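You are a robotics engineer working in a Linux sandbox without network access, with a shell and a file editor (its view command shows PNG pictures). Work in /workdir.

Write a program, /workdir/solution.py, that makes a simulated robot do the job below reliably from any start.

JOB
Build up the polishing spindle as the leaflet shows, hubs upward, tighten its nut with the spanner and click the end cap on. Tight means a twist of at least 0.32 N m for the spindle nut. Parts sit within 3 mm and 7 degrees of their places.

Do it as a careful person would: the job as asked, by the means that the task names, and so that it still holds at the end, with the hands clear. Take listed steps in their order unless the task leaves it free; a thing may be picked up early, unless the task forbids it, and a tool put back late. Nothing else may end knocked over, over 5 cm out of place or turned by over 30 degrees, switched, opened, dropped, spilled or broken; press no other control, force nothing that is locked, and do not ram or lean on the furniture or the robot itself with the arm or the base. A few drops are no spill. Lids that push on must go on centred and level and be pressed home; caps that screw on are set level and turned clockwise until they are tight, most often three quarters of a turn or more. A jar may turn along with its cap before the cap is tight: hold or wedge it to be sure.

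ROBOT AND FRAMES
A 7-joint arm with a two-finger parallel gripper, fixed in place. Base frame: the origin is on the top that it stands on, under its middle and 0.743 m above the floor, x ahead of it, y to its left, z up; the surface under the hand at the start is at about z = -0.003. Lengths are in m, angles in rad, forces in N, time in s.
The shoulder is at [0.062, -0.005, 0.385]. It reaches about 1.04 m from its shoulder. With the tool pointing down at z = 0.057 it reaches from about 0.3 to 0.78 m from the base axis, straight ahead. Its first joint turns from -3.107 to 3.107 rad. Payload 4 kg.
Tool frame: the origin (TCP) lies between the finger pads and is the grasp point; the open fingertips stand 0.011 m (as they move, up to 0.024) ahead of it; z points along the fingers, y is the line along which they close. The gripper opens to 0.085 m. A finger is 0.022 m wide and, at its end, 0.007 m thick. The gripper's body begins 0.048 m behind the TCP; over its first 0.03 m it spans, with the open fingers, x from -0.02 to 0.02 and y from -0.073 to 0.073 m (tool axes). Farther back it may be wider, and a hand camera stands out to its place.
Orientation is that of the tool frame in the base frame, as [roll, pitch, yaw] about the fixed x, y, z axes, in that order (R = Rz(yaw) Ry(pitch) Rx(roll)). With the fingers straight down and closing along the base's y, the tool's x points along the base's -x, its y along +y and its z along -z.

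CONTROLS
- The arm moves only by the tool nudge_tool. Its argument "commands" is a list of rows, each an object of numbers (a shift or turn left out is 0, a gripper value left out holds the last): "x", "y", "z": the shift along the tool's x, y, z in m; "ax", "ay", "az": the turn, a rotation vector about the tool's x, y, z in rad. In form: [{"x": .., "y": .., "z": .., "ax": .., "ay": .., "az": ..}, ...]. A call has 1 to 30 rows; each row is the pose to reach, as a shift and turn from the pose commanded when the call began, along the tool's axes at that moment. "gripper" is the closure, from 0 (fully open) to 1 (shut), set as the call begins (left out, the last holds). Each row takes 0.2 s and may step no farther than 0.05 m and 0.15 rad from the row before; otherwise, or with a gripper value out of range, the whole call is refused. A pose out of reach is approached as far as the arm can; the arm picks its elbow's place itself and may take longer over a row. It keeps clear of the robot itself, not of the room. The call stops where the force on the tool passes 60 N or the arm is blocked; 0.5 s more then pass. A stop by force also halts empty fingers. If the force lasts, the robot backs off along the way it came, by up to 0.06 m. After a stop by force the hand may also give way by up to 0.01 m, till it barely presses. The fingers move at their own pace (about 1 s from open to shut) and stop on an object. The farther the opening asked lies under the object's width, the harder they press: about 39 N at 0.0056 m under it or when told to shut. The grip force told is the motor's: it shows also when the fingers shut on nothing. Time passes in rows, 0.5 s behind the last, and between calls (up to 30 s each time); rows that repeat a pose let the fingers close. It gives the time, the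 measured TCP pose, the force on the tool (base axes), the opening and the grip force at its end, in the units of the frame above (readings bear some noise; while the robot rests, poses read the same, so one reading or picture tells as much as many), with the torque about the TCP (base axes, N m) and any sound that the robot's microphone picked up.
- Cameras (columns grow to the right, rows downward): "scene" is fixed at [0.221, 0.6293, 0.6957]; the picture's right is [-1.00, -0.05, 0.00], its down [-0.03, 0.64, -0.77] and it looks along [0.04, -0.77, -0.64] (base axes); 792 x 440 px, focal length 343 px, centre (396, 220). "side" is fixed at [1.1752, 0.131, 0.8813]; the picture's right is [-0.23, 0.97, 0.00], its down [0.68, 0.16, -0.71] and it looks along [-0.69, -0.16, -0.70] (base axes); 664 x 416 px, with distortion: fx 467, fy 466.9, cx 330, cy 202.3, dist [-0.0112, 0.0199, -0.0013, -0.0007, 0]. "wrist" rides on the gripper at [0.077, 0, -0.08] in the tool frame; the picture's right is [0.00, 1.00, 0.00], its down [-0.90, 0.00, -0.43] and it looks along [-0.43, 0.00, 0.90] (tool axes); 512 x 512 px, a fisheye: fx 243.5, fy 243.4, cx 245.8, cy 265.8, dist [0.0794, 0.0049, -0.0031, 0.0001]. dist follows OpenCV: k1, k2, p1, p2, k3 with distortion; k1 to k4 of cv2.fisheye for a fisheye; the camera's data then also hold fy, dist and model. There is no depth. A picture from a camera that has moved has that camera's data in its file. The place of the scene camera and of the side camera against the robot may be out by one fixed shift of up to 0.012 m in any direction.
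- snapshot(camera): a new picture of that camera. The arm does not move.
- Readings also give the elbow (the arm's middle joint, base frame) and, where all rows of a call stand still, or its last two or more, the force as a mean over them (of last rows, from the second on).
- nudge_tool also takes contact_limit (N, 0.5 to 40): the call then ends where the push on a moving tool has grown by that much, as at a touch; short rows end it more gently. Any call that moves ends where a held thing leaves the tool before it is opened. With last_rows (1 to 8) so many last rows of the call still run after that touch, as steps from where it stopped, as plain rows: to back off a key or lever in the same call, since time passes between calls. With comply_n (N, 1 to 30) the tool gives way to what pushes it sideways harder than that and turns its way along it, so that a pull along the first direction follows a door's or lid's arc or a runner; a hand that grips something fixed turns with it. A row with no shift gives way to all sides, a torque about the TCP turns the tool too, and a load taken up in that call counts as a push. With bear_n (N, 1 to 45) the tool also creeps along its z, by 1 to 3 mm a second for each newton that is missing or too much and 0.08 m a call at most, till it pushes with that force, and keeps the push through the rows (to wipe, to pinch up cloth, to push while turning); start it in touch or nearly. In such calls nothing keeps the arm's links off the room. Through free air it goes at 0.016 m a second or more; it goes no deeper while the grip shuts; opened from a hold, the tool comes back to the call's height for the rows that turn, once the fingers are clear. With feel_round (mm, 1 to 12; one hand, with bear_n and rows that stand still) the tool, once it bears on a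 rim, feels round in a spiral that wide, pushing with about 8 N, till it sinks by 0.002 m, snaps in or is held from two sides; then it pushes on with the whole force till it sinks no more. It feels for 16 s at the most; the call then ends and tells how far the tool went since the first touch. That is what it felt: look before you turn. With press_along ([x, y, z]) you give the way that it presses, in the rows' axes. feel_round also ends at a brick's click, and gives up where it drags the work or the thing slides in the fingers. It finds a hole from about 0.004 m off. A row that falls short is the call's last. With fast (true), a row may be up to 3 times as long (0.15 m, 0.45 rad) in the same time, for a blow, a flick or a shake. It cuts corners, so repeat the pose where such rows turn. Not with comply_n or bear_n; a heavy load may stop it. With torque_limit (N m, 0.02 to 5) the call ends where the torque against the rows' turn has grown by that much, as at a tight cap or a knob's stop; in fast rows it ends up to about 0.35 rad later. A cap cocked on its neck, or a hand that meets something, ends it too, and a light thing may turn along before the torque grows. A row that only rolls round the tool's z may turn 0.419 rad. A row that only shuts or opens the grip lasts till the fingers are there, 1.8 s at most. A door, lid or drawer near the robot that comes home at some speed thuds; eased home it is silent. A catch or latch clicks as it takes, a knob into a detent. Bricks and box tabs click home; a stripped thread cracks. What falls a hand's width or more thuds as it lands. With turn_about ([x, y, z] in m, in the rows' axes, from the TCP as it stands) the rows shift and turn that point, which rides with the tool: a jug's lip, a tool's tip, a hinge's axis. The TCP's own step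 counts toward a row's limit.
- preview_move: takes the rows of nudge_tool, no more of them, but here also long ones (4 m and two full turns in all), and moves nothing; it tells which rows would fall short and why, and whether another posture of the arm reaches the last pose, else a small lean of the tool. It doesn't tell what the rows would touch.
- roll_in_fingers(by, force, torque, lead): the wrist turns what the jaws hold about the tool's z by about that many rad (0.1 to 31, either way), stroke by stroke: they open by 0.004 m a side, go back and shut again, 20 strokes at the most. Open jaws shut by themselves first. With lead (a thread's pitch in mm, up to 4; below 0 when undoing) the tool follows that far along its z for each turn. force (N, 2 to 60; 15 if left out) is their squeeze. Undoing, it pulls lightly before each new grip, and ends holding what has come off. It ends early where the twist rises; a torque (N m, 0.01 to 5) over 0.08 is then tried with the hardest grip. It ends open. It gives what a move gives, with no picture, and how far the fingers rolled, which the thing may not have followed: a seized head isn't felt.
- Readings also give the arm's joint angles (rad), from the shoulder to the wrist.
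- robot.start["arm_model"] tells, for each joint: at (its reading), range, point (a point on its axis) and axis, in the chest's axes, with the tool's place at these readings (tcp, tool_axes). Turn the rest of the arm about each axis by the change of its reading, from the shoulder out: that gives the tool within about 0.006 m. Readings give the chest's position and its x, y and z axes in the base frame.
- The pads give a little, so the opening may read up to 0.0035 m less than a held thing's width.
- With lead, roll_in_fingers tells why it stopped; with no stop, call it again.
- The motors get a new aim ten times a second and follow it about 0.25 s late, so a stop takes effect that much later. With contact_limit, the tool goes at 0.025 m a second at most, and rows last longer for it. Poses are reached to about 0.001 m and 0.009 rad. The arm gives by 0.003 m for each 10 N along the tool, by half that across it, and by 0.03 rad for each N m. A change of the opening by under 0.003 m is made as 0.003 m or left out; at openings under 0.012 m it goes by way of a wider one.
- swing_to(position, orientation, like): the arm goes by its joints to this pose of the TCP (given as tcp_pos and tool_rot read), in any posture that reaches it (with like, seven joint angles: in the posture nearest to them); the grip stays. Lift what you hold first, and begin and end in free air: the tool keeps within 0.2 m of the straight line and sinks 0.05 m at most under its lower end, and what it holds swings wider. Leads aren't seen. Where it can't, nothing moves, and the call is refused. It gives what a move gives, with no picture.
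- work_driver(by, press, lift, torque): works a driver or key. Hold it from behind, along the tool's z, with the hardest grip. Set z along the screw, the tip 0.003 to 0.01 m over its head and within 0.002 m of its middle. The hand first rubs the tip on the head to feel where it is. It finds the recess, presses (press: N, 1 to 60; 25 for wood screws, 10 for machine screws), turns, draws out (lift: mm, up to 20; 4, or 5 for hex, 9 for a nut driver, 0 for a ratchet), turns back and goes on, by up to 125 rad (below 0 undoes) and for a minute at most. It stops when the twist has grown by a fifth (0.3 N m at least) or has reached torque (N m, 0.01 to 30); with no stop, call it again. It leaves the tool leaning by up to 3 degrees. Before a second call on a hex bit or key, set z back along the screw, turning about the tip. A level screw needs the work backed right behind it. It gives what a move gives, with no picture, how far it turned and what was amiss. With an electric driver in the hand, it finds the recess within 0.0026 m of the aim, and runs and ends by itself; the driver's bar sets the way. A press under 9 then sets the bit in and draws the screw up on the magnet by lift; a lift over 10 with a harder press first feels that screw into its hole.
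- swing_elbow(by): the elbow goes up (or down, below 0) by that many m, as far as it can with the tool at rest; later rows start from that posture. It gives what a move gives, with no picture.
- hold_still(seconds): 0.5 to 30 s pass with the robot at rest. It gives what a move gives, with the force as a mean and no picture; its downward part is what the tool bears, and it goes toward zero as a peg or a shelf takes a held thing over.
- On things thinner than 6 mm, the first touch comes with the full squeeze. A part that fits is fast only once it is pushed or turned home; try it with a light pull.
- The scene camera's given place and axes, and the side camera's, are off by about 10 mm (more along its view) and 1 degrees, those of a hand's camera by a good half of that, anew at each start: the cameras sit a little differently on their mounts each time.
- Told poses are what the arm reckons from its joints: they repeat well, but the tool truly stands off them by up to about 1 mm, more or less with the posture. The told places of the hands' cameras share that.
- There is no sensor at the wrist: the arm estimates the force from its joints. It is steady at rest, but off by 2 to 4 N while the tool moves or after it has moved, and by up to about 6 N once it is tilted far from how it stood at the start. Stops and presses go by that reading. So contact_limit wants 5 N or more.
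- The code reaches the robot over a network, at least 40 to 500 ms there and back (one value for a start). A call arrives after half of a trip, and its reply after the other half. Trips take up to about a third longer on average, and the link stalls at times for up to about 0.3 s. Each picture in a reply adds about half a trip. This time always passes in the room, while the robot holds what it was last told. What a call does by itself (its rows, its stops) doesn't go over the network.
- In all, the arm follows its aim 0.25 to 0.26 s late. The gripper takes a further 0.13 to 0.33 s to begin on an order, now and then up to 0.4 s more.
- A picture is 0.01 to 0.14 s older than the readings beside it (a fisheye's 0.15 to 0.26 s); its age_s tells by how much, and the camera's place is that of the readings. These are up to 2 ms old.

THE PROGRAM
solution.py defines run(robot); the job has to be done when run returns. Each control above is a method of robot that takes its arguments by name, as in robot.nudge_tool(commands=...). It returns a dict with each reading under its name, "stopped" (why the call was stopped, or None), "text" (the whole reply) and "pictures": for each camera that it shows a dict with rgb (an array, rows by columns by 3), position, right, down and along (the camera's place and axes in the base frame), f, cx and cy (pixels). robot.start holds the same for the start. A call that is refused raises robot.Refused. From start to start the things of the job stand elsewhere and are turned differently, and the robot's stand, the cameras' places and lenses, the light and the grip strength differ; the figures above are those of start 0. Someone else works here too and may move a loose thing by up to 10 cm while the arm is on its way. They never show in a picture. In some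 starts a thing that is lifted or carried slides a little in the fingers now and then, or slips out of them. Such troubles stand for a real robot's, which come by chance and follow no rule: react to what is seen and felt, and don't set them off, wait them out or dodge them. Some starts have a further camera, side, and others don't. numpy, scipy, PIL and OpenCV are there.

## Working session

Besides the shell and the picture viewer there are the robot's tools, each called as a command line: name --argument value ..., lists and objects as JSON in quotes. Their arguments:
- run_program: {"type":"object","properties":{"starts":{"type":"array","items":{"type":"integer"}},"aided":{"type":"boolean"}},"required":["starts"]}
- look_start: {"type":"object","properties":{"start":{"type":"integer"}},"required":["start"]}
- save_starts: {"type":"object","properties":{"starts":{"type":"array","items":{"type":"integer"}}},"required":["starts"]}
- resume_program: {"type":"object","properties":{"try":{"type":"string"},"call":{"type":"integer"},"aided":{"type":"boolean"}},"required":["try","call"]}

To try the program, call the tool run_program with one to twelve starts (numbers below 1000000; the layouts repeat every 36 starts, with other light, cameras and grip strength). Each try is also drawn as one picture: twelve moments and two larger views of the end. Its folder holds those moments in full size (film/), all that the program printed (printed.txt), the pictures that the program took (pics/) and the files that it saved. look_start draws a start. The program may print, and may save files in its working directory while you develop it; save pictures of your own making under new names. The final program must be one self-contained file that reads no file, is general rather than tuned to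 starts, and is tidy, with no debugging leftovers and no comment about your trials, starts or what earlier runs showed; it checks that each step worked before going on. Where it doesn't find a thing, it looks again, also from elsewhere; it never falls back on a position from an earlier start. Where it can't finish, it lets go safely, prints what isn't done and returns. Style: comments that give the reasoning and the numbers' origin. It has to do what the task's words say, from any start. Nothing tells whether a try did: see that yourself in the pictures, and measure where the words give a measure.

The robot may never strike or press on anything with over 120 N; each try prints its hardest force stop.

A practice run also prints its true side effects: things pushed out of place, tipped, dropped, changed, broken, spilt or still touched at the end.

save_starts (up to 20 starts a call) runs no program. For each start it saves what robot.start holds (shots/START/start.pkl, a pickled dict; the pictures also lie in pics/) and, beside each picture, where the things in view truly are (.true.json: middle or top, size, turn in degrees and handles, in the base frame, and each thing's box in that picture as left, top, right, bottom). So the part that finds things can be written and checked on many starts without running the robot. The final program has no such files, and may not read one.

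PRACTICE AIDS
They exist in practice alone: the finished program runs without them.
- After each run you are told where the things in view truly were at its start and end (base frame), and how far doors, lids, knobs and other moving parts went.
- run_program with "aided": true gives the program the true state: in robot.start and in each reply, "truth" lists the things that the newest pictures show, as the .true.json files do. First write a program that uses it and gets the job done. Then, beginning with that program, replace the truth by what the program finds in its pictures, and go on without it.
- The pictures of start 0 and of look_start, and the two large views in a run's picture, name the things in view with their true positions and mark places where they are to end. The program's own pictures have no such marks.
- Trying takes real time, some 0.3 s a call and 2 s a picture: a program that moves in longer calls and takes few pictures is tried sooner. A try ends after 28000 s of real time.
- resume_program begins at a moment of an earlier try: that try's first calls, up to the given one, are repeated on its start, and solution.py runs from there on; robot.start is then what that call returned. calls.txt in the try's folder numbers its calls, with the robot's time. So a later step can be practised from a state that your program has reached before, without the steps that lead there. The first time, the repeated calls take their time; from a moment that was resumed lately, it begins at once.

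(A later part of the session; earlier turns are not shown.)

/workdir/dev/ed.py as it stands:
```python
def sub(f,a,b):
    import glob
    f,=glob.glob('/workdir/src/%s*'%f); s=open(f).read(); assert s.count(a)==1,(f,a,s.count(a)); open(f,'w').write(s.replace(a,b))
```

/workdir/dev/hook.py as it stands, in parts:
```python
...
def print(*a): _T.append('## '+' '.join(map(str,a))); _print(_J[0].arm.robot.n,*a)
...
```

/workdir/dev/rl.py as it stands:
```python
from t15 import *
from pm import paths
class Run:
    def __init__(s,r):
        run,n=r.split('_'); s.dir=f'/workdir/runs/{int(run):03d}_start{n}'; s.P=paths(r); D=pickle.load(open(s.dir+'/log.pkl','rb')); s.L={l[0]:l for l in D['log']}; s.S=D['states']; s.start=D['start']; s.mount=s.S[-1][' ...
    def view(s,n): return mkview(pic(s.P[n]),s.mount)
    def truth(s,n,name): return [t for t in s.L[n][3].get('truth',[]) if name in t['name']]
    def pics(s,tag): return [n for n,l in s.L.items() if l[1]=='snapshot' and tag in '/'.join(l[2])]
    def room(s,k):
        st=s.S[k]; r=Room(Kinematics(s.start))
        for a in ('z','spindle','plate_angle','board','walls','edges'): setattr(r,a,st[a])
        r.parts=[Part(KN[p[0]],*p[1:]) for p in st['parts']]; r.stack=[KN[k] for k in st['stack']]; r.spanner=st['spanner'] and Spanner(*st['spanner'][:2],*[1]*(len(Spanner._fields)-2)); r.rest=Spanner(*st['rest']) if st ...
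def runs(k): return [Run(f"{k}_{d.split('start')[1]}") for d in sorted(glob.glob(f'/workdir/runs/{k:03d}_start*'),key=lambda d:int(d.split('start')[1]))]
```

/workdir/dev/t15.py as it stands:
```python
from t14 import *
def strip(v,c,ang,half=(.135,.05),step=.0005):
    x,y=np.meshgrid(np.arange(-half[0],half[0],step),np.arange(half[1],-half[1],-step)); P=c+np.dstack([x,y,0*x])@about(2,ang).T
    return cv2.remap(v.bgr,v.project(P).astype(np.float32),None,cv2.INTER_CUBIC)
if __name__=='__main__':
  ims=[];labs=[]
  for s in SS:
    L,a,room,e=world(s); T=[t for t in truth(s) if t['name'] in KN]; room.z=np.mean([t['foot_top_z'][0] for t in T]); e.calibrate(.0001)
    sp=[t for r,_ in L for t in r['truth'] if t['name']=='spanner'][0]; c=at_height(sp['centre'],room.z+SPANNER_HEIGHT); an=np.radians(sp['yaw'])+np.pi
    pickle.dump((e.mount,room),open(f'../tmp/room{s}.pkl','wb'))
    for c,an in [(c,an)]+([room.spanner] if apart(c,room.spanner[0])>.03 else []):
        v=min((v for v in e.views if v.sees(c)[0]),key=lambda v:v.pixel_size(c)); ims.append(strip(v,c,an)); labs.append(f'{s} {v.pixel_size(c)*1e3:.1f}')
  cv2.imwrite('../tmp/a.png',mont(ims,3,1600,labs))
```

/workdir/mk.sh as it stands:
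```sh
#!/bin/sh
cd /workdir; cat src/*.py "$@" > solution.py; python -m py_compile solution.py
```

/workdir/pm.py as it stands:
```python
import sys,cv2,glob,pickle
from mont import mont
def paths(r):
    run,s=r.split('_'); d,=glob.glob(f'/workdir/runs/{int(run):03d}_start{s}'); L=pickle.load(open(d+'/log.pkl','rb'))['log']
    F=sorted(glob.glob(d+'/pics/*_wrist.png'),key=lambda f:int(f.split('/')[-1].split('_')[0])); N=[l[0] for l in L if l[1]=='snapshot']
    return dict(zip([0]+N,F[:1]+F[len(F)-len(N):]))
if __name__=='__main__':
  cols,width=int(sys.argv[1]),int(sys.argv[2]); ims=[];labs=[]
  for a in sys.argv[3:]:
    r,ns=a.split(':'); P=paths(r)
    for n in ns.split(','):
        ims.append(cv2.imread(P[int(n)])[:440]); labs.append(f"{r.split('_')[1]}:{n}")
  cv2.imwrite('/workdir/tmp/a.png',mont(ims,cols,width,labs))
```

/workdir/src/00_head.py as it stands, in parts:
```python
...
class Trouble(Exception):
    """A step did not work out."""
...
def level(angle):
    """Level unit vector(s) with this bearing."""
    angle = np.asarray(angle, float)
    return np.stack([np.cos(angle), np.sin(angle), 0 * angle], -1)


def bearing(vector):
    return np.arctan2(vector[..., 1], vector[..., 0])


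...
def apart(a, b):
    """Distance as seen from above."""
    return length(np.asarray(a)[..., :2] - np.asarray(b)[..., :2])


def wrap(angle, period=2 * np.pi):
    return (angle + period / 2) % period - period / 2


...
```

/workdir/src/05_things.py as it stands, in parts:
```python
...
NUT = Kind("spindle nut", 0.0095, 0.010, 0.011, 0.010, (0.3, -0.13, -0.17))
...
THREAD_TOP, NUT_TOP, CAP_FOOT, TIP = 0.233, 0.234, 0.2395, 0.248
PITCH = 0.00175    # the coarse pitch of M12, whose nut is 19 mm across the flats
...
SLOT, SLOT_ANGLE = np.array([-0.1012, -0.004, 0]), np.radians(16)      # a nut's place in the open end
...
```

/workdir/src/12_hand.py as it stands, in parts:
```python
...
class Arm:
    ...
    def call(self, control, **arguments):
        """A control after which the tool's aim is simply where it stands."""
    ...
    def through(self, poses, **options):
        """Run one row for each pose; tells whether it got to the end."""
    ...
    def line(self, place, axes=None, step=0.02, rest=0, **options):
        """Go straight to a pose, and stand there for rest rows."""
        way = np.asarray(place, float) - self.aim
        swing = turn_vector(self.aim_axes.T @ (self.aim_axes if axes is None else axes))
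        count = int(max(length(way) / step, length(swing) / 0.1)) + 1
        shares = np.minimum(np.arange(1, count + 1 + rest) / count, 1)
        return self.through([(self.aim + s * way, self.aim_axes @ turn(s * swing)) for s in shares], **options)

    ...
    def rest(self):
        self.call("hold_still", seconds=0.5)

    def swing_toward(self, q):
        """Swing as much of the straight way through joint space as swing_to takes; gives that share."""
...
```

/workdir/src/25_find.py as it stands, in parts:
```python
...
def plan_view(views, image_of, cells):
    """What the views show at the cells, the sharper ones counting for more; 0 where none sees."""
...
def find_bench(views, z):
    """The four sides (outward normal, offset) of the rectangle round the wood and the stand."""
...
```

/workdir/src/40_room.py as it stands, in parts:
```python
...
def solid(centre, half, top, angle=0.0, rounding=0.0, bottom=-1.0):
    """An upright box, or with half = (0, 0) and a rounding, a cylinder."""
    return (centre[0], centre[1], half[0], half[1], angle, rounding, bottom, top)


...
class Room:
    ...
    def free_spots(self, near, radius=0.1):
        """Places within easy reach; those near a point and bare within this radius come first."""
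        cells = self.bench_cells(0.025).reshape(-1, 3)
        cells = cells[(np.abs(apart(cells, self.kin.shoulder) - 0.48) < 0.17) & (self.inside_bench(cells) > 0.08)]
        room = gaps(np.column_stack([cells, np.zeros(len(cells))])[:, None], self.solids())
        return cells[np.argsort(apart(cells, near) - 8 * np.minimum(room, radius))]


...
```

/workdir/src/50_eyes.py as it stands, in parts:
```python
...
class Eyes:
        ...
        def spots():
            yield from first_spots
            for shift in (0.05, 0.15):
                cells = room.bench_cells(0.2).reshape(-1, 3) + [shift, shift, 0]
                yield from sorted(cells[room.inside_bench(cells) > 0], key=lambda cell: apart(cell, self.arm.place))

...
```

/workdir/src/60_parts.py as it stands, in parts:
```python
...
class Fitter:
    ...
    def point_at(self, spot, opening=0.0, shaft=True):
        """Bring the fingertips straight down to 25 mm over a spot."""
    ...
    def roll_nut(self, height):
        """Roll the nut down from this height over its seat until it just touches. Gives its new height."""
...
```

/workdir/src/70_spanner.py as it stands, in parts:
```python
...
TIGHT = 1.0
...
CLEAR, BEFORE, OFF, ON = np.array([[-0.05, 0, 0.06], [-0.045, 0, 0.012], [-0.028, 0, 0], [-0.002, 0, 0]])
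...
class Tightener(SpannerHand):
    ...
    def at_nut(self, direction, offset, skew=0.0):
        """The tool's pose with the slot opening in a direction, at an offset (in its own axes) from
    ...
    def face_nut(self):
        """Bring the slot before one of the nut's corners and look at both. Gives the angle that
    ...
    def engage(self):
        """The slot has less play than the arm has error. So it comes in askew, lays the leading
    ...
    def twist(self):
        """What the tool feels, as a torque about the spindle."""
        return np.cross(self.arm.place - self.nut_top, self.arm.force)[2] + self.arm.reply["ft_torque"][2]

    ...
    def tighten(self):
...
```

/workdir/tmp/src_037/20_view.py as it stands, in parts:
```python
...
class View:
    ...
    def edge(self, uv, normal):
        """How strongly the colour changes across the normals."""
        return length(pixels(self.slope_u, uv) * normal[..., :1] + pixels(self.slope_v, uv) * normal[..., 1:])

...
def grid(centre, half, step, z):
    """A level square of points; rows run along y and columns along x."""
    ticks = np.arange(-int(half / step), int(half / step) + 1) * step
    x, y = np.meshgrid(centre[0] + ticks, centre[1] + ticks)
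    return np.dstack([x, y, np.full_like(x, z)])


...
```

```bash
cd /workdir/dev; cat > t72.py <<'E'
from rl import *
import sys,re
H=[]
for k in map(int,sys.argv[1:]):
  for r in runs(k):
    ns=[n for n in sorted(r.L) if r.L[n][2][-1]=='stroke']
    if not ns: continue
    n=ns[-1]; g=[]
    while r.L[n][2][-1]=='stroke': g.insert(0,n); n-=1
    sp=r.S[-1]['spindle']; X=[r.L[m][3] for m in [n]+g]
    T=[t for m in range(g[-1],max(r.L)+1) if r.L[m][1]=='snapshot' for t in r.truth(m,'spindle nut')]
    if not T: continue
    c=np.array(T[0]['centre'])
    ang=[bearing(np.array(x['tcp_pos'])-c) for x in X]
    steps=len(g)-3
    side=-1 if r.name=='40_35' else 1
    slot=ang[steps]+np.pi+side*(SLOT_ANGLE-0.04)
    corner=np.radians(T[0]['yaw']-30)
    h=wrap(corner-slot,np.pi/3); H.append(h)
    print(f"{r.name:6} halfplay {h:.3f} nut yaw {T[0]['yaw']} z {T[0]['centre'][2]-r.z:.4f}")
print(np.median(H))
E
python t72.py 37 40; grep -i -h "nut" /workdir/runs/040_start1/*.txt | grep -v "^[0-9#]" | head; ls /workdir/runs/040_start1
```

```text
37_3   halfplay 0.036 nut yaw -160.0 z 0.2289
37_19  halfplay 0.020 nut yaw -88.0 z 0.2287
37_22  halfplay 0.041 nut yaw -60.0 z 0.2289
37_26  halfplay 0.042 nut yaw -160.0 z 0.2286
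37_27  halfplay 0.041 nut yaw 10.0 z 0.2286
37_28  halfplay 0.039 nut yaw 140.0 z 0.2283
37_29  halfplay 0.048 nut yaw 61.0 z 0.2290
37_30  halfplay 0.039 nut yaw -110.0 z 0.2285
37_31  halfplay 0.037 nut yaw 120.0 z 0.2284
37_32  halfplay 0.052 nut yaw -60.0 z 0.2285
37_33  halfplay 0.031 nut yaw 170.0 z 0.2291
40_1   halfplay 0.032 nut yaw -121.0 z 0.2286
40_5   halfplay 0.048 nut yaw -30.0 z 0.2294
40_9   halfplay 0.028 nut yaw -91.0 z 0.2286
40_11  halfplay 0.045 nut yaw -170.0 z 0.2291
40_19  halfplay 0.041 nut yaw 160.0 z 0.2287
40_22  halfplay 0.031 nut yaw 160.0 z 0.2289
40_23  halfplay 0.051 nut yaw 110.0 z 0.2290
40_26  halfplay 0.036 nut yaw -19.0 z 0.2286
40_32  halfplay 0.049 nut yaw 154.0 z 0.2286
40_34  halfplay 0.044 nut yaw 131.0 z 0.2280
40_35  halfplay 0.048 nut yaw -110.0 z 0.2287
0.04077625344236846
calls.txt
film
film.png
log.pkl
pics
printed.txt
room.pkl
solution.py
trace.txt
```

```bash
cd /workdir/dev; cat > t73.py <<'E'
from rl import *
import sys,re
for k in map(int,sys.argv[1:]):
  for r in runs(k):
    R=[l for l in r.L.values() if l[1]=='roll_in_fingers']
    print(f"{r.name:6}",[round(l[3]['fingers rolled'],1) for l in R],'sum %.1f'%sum(l[3]['fingers rolled'] for l in R),[l[3]['ft_torque'][2] for l in R][-4:], R and 'z %.1f'%((R[-1][3]['tcp_pos'][2]-r.z)*1e3))
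    if r.name=='40_34':
        for l in R[-2:]: print(l[3]['text'][:700])
E
python t73.py 35 37 40
```

```text
35_12  [17.8, 12.6, 6.5] sum 36.9 [-0.26, -0.14, -0.01] z 247.4
35_13  [14.7, 15.7, 6.5] sum 36.9 [0.02, -0.13, -0.08] z 248.2
35_15  [15.0, 15.7, 6.5] sum 37.2 [-0.08, -0.09, -0.03] z 250.8
35_16  [15.5, 15.7, 5.6] sum 36.8 [-0.21, -0.02, -0.15] z 248.5
35_18  [14.3, 15.7, 6.9] sum 37.0 [0.16, 0.1, 0.08] z 250.9
35_19  [17.3, 12.6, 7.4] sum 37.2 [-0.07, 0.04, 0.07] z 249.3
35_20  [14.7, 12.6, 7.3] sum 34.5 [0.1, 0.07, 0.16] z 247.9
35_21  [17.5, 15.7, 3.8] sum 37.0 [0.23, -0.11, -0.13] z 249.1
35_22  [] sum 0.0 [] []
35_23  [14.7, 15.7, 6.5] sum 36.9 [0.08, 0.0, 0.1] z 248.8
35_24  [16.4, 12.6, 7.9] sum 36.8 [-0.22, -0.14, -0.03] z 251.3
35_25  [16.6, 15.7, 4.7] sum 37.0 [0.04, 0.11, -0.04] z 248.5
37_3   [18.0, 15.7, 3.4] sum 37.1 [0.08, -0.05, 0.01] z 249.3
37_19  [16.8, 12.6, 0.6] sum 29.9 [0.01, -0.02, 0.0] z 247.7
37_22  [16.9, 12.6, 7.4] sum 36.9 [0.05, 0.05, 0.02] z 248.9
37_26  [15.9, 15.9, 5.4] sum 37.2 [0.01, 0.01, 0.03] z 248.4
37_27  [15.0, 15.7, 6.5] sum 37.2 [0.18, 0.11, 0.12] z 248.9
37_28  [14.3, 15.7, 6.9] sum 37.0 [-0.17, 0.01, 0.04] z 249.0
37_29  [14.8, 15.7, 6.4] sum 36.9 [0.01, 0.05, 0.12] z 247.8
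37_30  [16.2, 15.7, 5.2] sum 37.1 [-0.02, 0.06, -0.07] z 248.2
37_31  [16.1, 15.7, 5.2] sum 36.9 [0.13, 0.02, 0.06] z 249.6
37_32  [17.1, 15.7, 4.3] sum 37.1 [-0.04, -0.12, -0.14] z 250.4
37_33  [17.8, 15.7, 3.4] sum 36.9 [0.11, -0.02, 0.0] z 250.4
37_34  [] sum 0.0 [] []
40_1   [17.1, 12.4, 7.6] sum 37.1 [-0.01, 0.05, -0.01] z 249.0
40_5   [18.0, 13.1, 5.6] sum 36.7 [0.18, 0.18, 0.19] z 250.5
40_8   [] sum 0.0 [] []
40_9   [17.5, 12.4, 7.4] sum 37.2 [0.1, 0.05, 0.13] z 248.8
40_11  [16.1, 15.7, 5.1] sum 36.9 [0.09, 0.19, 0.07] z 253.0
40_19  [15.4, 15.7, 5.6] sum 36.7 [0.04, 0.06, 0.03] z 250.0
40_22  [17.6, 12.6, 6.9] sum 37.1 [0.04, 0.1, 0.0] z 247.9
40_23  [13.6, 15.7, 7.9] sum 37.2 [0.16, -0.05, -0.09] z 247.7
40_26  [16.4, 15.5, 5.1] sum 37.1 [0.1, 0.05, -0.02] z 252.1
40_32  [16.1, 15.7, 7.9] sum 39.6 [-0.09, -0.04, -0.03] z 252.5
40_34  [15.0, 12.6, 3.0, 0.5, 0.2, 0.5] sum 31.7 [0.15, -0.11, 0.08, 0.11] z 247.2
t: 862.9
tcp_pos: [0.2992, 0.3626, 0.2433]
tool_rot: [-3.14, -0.005, -0.201]
wrist_force: [0.6, -1.4, 1.0]
mean force: [0.57, -1.31, 0.89]
ft_torque: [0.1, 0.15, 0.08]
opening: 0.0292
grip_force: 0.0
joint angles: [1.395, 0.524, 0.59, 1.815, -0.356, 0.906, -0.845]
elbow: [0.104, 0.209, 0.7469]
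chest position: [0.0001, -0.0, 0.3848]
chest axes: [[1.0, 0.0, 0.0], [0.0, 1.0, 0.0], [0.0, 0.0, 1.0]]
fingers rolled: 0.157
strokes: 2
stopped: the twist at the wrist rose to the torque asked for
t: 875.8
tcp_pos: [0.2991, 0.3626, 0.2432]
tool_rot: [3.142, -0.005, -0.836]
wrist_force: [0.9, 0.2, 0.7]
mean force: [0.81, 0.27, 0.69]
ft_torque: [0.05, 0.09, 0.11]
opening: 0.0292
grip_force: 0.1
joint angles: [1.491, 0.56, 0.742, 1.813, -0.452, 0.946, -1.391]
elbow: [0.085, 0.226, 0.7393]
chest position: [0.0001, -0.0, 0.3848]
chest axes: [[1.0, 0.0, 0.0], [0.0, 1.0, 0.0], [0.0, 0.0, 1.0]]
fingers rolled: 0.454
strokes: 2
stopped: the twist at the wrist rose to the torque asked for
40_35  [16.6, 15.7, 4.7] sum 37.0 [0.01, 0.07, 0.14] z 247.8
```

```bash
cd /workdir; cp -r src tmp/src_040; cd dev; cat > e41.py <<'E'
from ed import sub
sub('40','BOARD_HALF + 0.015','BOARD_HALF + 0.01')
sub('40','''# The robot's own stand: plate, pedestal, pole and the column up to the shoulder.''','''# The robot's own stand: plate, pedestal, pole with its head, and the column up to the shoulder.''')
sub('40','''         solid((-0.05, 0.17), (0, 0), 2.0, rounding=0.04)]''','''         solid((-0.05, 0.17), (0, 0), 2.0, rounding=0.04),
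         solid((-0.05, 0.17), (0.05, 0.063), 2.0, bottom=0.8)]''')
sub('40','''    def fall_risk(self''','''    @property
    def sides(self):
        """The bench's edges, the two long ones first."""
        return sorted(self.edges, key=lambda edge: edge[1] - edge[0] @ self.bench_middle)

    def fall_risk(self''')
sub('40','''apart(lying.middle, self.rest.middle) < 0.03 and''','''apart(lying.middle, self.rest.middle) < 0.035 and''')
sub('25','''def find_bench(views, z):
    """The four sides (outward normal, offset) of the rectangle round the wood and the stand."""''','''def find_bench(views, z, known_sides=()):
    """The four sides (outward normal, offset) of the rectangle round the wood and the stand."""''')
sub('25','''    if not seen.any():
        return []''','''    for normal, offset in known_sides:
        seen &= cells @ normal <= offset
    if not seen.any():
        return []''')
sub('50','''            along, offset = max(room.edges, key=lambda edge: edge[1] - edge[0] @ room.bench_middle)''','''            along, offset = room.sides[-1]''')
sub('50','''        halves = [offset - normal @ room.bench_middle for normal, offset in room.edges]
        back = int(halves[1] < halves[0])
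        if (room.board[0] + 0.1 * level(room.board[1]) - room.bench_middle) @ room.edges[back][0] < 0:
            back += 2
        room.walls = [(room.edges[side % 4][0], room.edges[side % 4][1] + beyond)
                      for side, beyond in ((back, -0.04), (back + 1, 0.08), (back + 3, 0.08))]
''','''        leaflet = room.board[0] + 0.1 * level(room.board[1]) - room.bench_middle
        back, depth = max(room.sides[:2], key=lambda side: side[0] @ leaflet)
        room.walls = [(back, depth - 0.04)] + [(normal, offset + 0.08) for normal, offset in room.sides[2:]]
''')
sub('50','''find_bench(self.views + [view], self.room.z)''','''find_bench(self.views + [view], self.room.z, self.room.sides[:2])''')
sub('12','''        self.aim, self.aim_axes = self.place, self.axes

    @property
    def place''','''        self.bumps = 0             # how many swings something has stopped
        self.aim, self.aim_axes = self.place, self.axes

    @property
    def place''')
sub('12','''        for _ in range(15):
            share = self.swing_toward(q)
''','''        if self.bumps > 3:
            raise Trouble("the arm keeps meeting things that were not seen")
        for _ in range(15):
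            share = self.swing_toward(q)
            self.bumps += bool(self.reply["stopped"])
''')
sub('60','''        self.point_at(room.random.choice(room.free_spots(room.spindle)[:5]))
''','''        spots = room.free_spots(room.spindle)[:30]
        patches = spots[:, None] + grid((0, 0), 0.025, 0.005, 0).reshape(-1, 3)
        bareness = plan_view(self.eyes.views, lambda view: view.wood, patches).mean(1)
        self.point_at(room.random.choice(spots[np.argsort(-bareness)[:5]]))
''')
sub('60','''        arm, left, balks = self.arm, 2 * np.pi * height / PITCH, 0
        for _ in range(12):
            reply = arm.call("roll_in_fingers", by=31, lead=1000 * PITCH, torque=0.06)
            left -= reply["fingers rolled"]
            balks = balks + 1 if reply["fingers rolled"] < 1 else 0
            # Noise can feign so small a twist: an early stop counts only if it keeps coming.
            if reply["stopped"] and (left < 0 or balks == 3):
                break
''','''        arm, left, stopped = self.arm, 2 * np.pi * height / PITCH, None
        for _ in range(10):
            # Noise can feign so small a twist. After an early stop it goes on more firmly, but only to the seat.
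            by, torque = (min(left, 31), 0.18) if stopped else (31, 0.06)
            reply = arm.call("roll_in_fingers", by=by, lead=1000 * PITCH, torque=torque)
            left, stopped = left - reply["fingers rolled"], reply["stopped"]
            if stopped and left < 0.2:
                break
''')
sub('60','''self.roll_nut(room.z + THREAD_TOP - room.stack_top)''','''self.roll_nut(NUT.height)''')
sub('70','''    def engage(self):
        """The slot has less play than the arm has error. So it comes in askew, lays the leading
        jaw's tip against its flat and swings straight, which takes the other jaw past its corner."""
        mouth = -0.015      # the tip is then 2.5 mm past the nut's corner
        self.arm.line(*self.at_nut(self.corner, OFF, 0.35), step=0.008)
        way = [([x, -0.003, 0], 0.35) for x in np.linspace(OFF[0], mouth, 6)]
        way += [([mouth, y, 0], 0.35) for y in np.linspace(-0.002, 0.002, 5)]
        way += [([mouth, 0.002, 0], skew) for skew in np.linspace(0.35, 0, 10)]
        way += [([mouth + 0.002, 0.001, 0], 0)] * 2
''','''    def engage(self):
        """The slot has less play than the arm has error. So it comes in askew, lays the leading
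        jaw's tip against its flat and swings straight, which takes the other jaw past its corner.
        Tells whether it is home."""
        arm, mouth = self.arm, -0.015      # the tip is then 2.5 mm past the nut's corner
        press = (0.002, 0, 0.001, 0.003)[self.misses % 4]      # too much of it turns a loose nut aside
        arm.line(*self.at_nut(self.corner, OFF, 0.35), step=0.008)
        idle = arm.force
        way = [([x, -0.003, 0], 0.35) for x in np.linspace(OFF[0], mouth, 6)]
        way += [([mouth, y, 0], 0.35) for y in np.linspace(-0.002, press, 5)]
        way += [([mouth, press, 0], skew) for skew in np.linspace(0.35, 0, 10)]
        way += [([mouth + 0.002, press / 2, 0], 0)] * 2
''')
sub('70','''        return self.arm.through([self.at_nut(self.corner, *step) for step in way], contact_limit=14)
''','''        arrived = arm.through([self.at_nut(self.corner, *step) for step in way], contact_limit=14)
        # Jaws that butt against the nut are 10 mm short, for which the arm pushes with over 14 N.
        return arrived and (idle - arm.force) @ level(self.corner) < 7
''')
import glob,re
f,=glob.glob('/workdir/src/70*'); s=open(f).read()
a,b=s.index('    def stroke(self):'),s.index('    def tighten(self):')
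s=s[:a]+'''    def come_off(self):
        """Jaws under a twist cling to the nut, so they are first eased back into their play."""
        arm, aim = self.arm, self.at_nut(self.corner, ON)[0]
        standing = self.corner + wrap(bearing(arm.place - self.nut_top) - bearing(aim - self.nut_top))
        for ease in (1.1, 1.6, 0.6, 2, 1.1):
            self.corner = standing + ease * SLOT_PLAY
            arm.line(*self.at_nut(self.corner, ON), rest=1)
            if arm.line(*self.at_nut(self.corner, OFF), step=0.004, contact_limit=10):
                break

    def stroke(self):
        """Put the open end on the nut, pull clockwise until it is tight, and come off again."""
        arm, pull = self.arm, self.face_nut()
        if self.engage():
            going, twists = True, [self.twist()]
            while going and not self.tight and 0.02 * len(twists) < pull:
                self.corner -= 0.02
                going = arm.line(*self.at_nut(self.corner, ON), rest=2)
                self.tight = self.twist() - np.median(twists) > TIGHT
                twists.append(self.twist())
            self.come_off()
        else:
            self.misses += 1
            arm.line(*self.at_nut(self.corner, OFF), step=0.005)
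        arm.line(*self.at_nut(self.corner, CLEAR), step=0.005)

'''+s[b:]
open(f,'w').write(s)
sub('70','''        self.tight = False
''','''        self.tight, self.misses = False, 0
''')
sub('70','''        for _ in range(12):
            self.stroke()''','''        for _ in range(20):
            self.stroke()''')
sub('05','''JAW_TIP = ''','''SLOT_PLAY = 0.04                                                        # how far it turns freely on a nut, each way
JAW_TIP = ''')
E
python e41.py; cat res.py | head -30; python res.py 40_34 14; cd ..; ./mk.sh dev/hook.py dev/_res.py; grep "# persist" runs/040_start34/trace.txt | tail -8
```

```text
# usage: res.py run_start stepname  -> writes dev/_res.py, prints call number
import sys,pickle,glob,base64
run,s=sys.argv[1].split('_'); d=f'/workdir/runs/{int(run):03d}_start{s}'; D=pickle.load(open(d+'/log.pkl','rb')); k=int(sys.argv[2]); st=D['states'][k]
print(d,'call',st['n'],st['stack'][-1:])
blob=base64.b64encode(pickle.dumps((st,D['start']))).decode()
open('/workdir/dev/_res.py','w').write(f'''
import base64
_st,_start=pickle.loads(base64.b64decode("{blob}"))
def _job(robot):
    s=dict(_start); s.update({{k:v for k,v in robot.hold_still(seconds=.5).items() if 'chest' not in k}}); s['pictures']=robot.snapshot(camera='wrist')['pictures']; robot.start=s
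    job=Job(robot); r=job.room; KN={{k.name:k for k in KINDS}}; job.eyes.mount[:]=_st['mount']
    for k in ('z','spindle','plate_angle','board','walls','edges'): setattr(r,k,_st[k])
    r.parts=[Part(KN[p[0]],*p[1:]) for p in _st['parts']]; r.stack=[KN[k] for k in _st['stack']]; r.spanner=_st['spanner'] and Spanner(*_st['spanner'][:2],.5)
    r.rest=Spanner(*_st['rest']) if _st.get('rest') else r.spanner; job.eyes.widen_bench=lambda v:0
    return job
def _run(robot):
    job=_job(robot); steps=job.steps()[{k+1}:{sys.argv[3] if len(sys.argv)>3 else ''}]
    while steps and job.persist(steps[0]): steps.pop(0)
    job.stand_clear(); print('left',len(steps))
''')
/workdir/runs/040_start34 call 329 ['thrust washer']
# persist ('put on the flange (step 13)', True, 309)
# persist ('put on the thrust washer (step 14)', True, 329)
# persist ('run the nut down', True, 364)
# persist ('tighten the nut', True, 664)
# persist ('put the spanner back', True, 678)
# persist ("put the spanner's rest back", True, 678)
# persist ('set the cap on the tip', True, 699)
# persist ('click the cap home', True, 707)
```

resume_program --try "040_start34" --call 329 --aided true

```text
start 34: the program ran to its end; ended at 1081 s after 152 calls; force stops 0; side effects: none; picture: runs/041_start34/film.png
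truly, at the start (base frame, m): shaft collar middle [0.597, 0.554, 0.002], turned -26.0 degrees; flange middle [0.412, 0.5, 0.0], turned 116.0 degrees; felt wheel middle [0.593, 0.42, 0.01], turned -161.0 degrees; flange middle [0.32, 0.481, 0.0], turned 133.0 degrees; spacer middle [0.495, 0.478, 0.005], turned 171.0 degrees; flange middle [0.614, 0.267, 0.0], turned -151.0 degrees; brush wheel middle [0.445, 0.373, 0.01], turned 114.0 degrees; flange middle [-0.01, 0.47, 0.0], turned 178.0 degrees; spacer middle [0.241, 0.562, 0.005], turned 138.0 degrees; flange middle [0.437, 0.226, 0.0], turned -126.0 degrees; mop wheel middle [0.133, 0.384, 0.01], turned 56.0 degrees; flange middle [0.281, 0.221, 0.0], turned 89.0 degrees; thrust washer middle [0.214, 0.502, 0.0], turned 130.0 degrees; spindle nut middle [0.177, 0.248, 0.0], turned 127.0 degrees; end cap middle [0.027, 0.285, 0.005], turned -122.0 degrees
truly, at the end (base frame, m): shaft collar middle [0.3, 0.362, 0.032], turned -55.0 degrees; flange middle [0.3, 0.362, 0.079], turned 87.0 degrees; felt wheel middle [0.3, 0.362, 0.061], turned -170.0 degrees; flange middle [0.3, 0.362, 0.106], turned 95.0 degrees; spacer middle [0.3, 0.362, 0.093], turned 158.0 degrees; flange middle [0.3, 0.363, 0.042], turned -149.0 degrees; brush wheel middle [0.3, 0.362, 0.124], turned 130.0 degrees; flange middle [0.3, 0.363, 0.143], turned 116.0 degrees; spacer middle [0.3, 0.363, 0.156], turned 115.0 degrees; flange middle [0.3, 0.362, 0.17], turned -173.0 degrees; mop wheel middle [0.3, 0.363, 0.188], turned -3.0 degrees; flange middle [0.3, 0.362, 0.207], turned 0.0 degrees; thrust washer middle [0.3, 0.362, 0.215], turned 36.0 degrees; spindle nut middle [0.3, 0.362, 0.224], turned 130.0 degrees; end cap middle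 [0.3, 0.362, 0.244], turned -53.0 degrees; leaflet middle [0.556, 0.011, 0.128], turned -166.0 degrees
143 left 0
```

```bash
cd /workdir; grep -v "^# twist" runs/041_start34/trace.txt | grep "roll_nut \|engage\|come_off\|face_nut [0-9]\|see_nut\|##" | cut -c1-170; cd dev; python t73.py 41; python t70.py 41
```

```text
28 736 run_nut_down/roll_nut [299.2 362.7 248.8] F[1 1 1] o29.2  fingers rolled: 15.01
29 796 run_nut_down/roll_nut [299.8 363.0 244.3] F[1 -2 1] o29.2  fingers rolled: 12.566
30 845 run_nut_down/roll_nut [298.9 362.8 243.4] F[1 -2 2] o29.2 the twist at the wrist rose to the torque ask fingers rolled: 5.131
31 870 run_nut_down/roll_nut [299.1 362.9 243.3] F[-1 -2 1] o29.2  fingers rolled: 3.194
32 884 run_nut_down/roll_nut [299.2 362.7 243.3] F[0 0 2] o29.2 the twist at the wrist rose to the torque ask fingers rolled: 0.698
# see_nut 35.1 37.0
# see_nut 35.9 37.0
# face_nut 35.9 37.0 [0.3 0.2 234.0] pull 0.7
64 945 tighten/stroke/engage [425.7 392.1 245.3] F[-2 -1 0] o18.4  
65 952 tighten/stroke/engage [405.8 349.0 246.1] F[-2 -0 -0] o18.4  
66 955 tighten/stroke/engage [399.3 350.7 246.3] F[-2 -1 0] o18.4  
94 992 tighten/stroke/come_off [382.1 307.3 245.6] F[0 0 -1] o18.4  
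95 994 tighten/stroke/come_off [406.8 298.7 245.4] F[-2 1 0] o18.4  
## left 0
41_34  [15.0, 12.6, 5.1, 3.2, 0.7] sum 36.6 [0.15, 0.23, 0.17, 0.02] z 247.3
41_34  64 n3 stop=             d=100.8 dF=[  0.5   0.2  -0.1] steps 27 twmax 1.24 nut -27
```

```bash
cd /workdir; ./mk.sh dev/hook.py; cat sm.py
```

```text
# sm.py run : short summary of each try from logs
import sys,glob,pickle,re,numpy as np
for k in sys.argv[1:]:
  for d in sorted(glob.glob(f'/workdir/runs/{int(k):03d}_start*'),key=lambda d:int(d.split('start')[1])):
    T=open(d+'/trace.txt').read(); D=pickle.load(open(d+'/log.pkl','rb'))
    sp=[t for l in D['log'] if l[1]=='snapshot' for t in l[3].get('truth',[]) if t['name']=='spanner']
    s=''
    if sp:
        c=np.array(sp[0]['centre']); rel=(sp[0]['yaw']-np.degrees(np.arctan2(c[1],c[0]-.06))+180)%360-180
        s=f"sp r{np.hypot(c[0]-.06,c[1]):.2f} rel{rel:.0f} end d{np.linalg.norm(c-sp[-1]['centre'])*1e3:.0f} a{(sp[-1]['yaw']-sp[0]['yaw']+180)%360-180:.0f}"
    print(d.split('/')[-1],s,'nut',re.findall(r'# face_nut (\S+ \S+)',T),'reach',T.count('out of reach'),'other',T.count('OTHER'),'heard',re.findall(r'heard: (\w+)',T),'maxF',max(round(float(np.linalg.norm(l[3].get('wrist_force',[0])))) for l in D['log']))
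```

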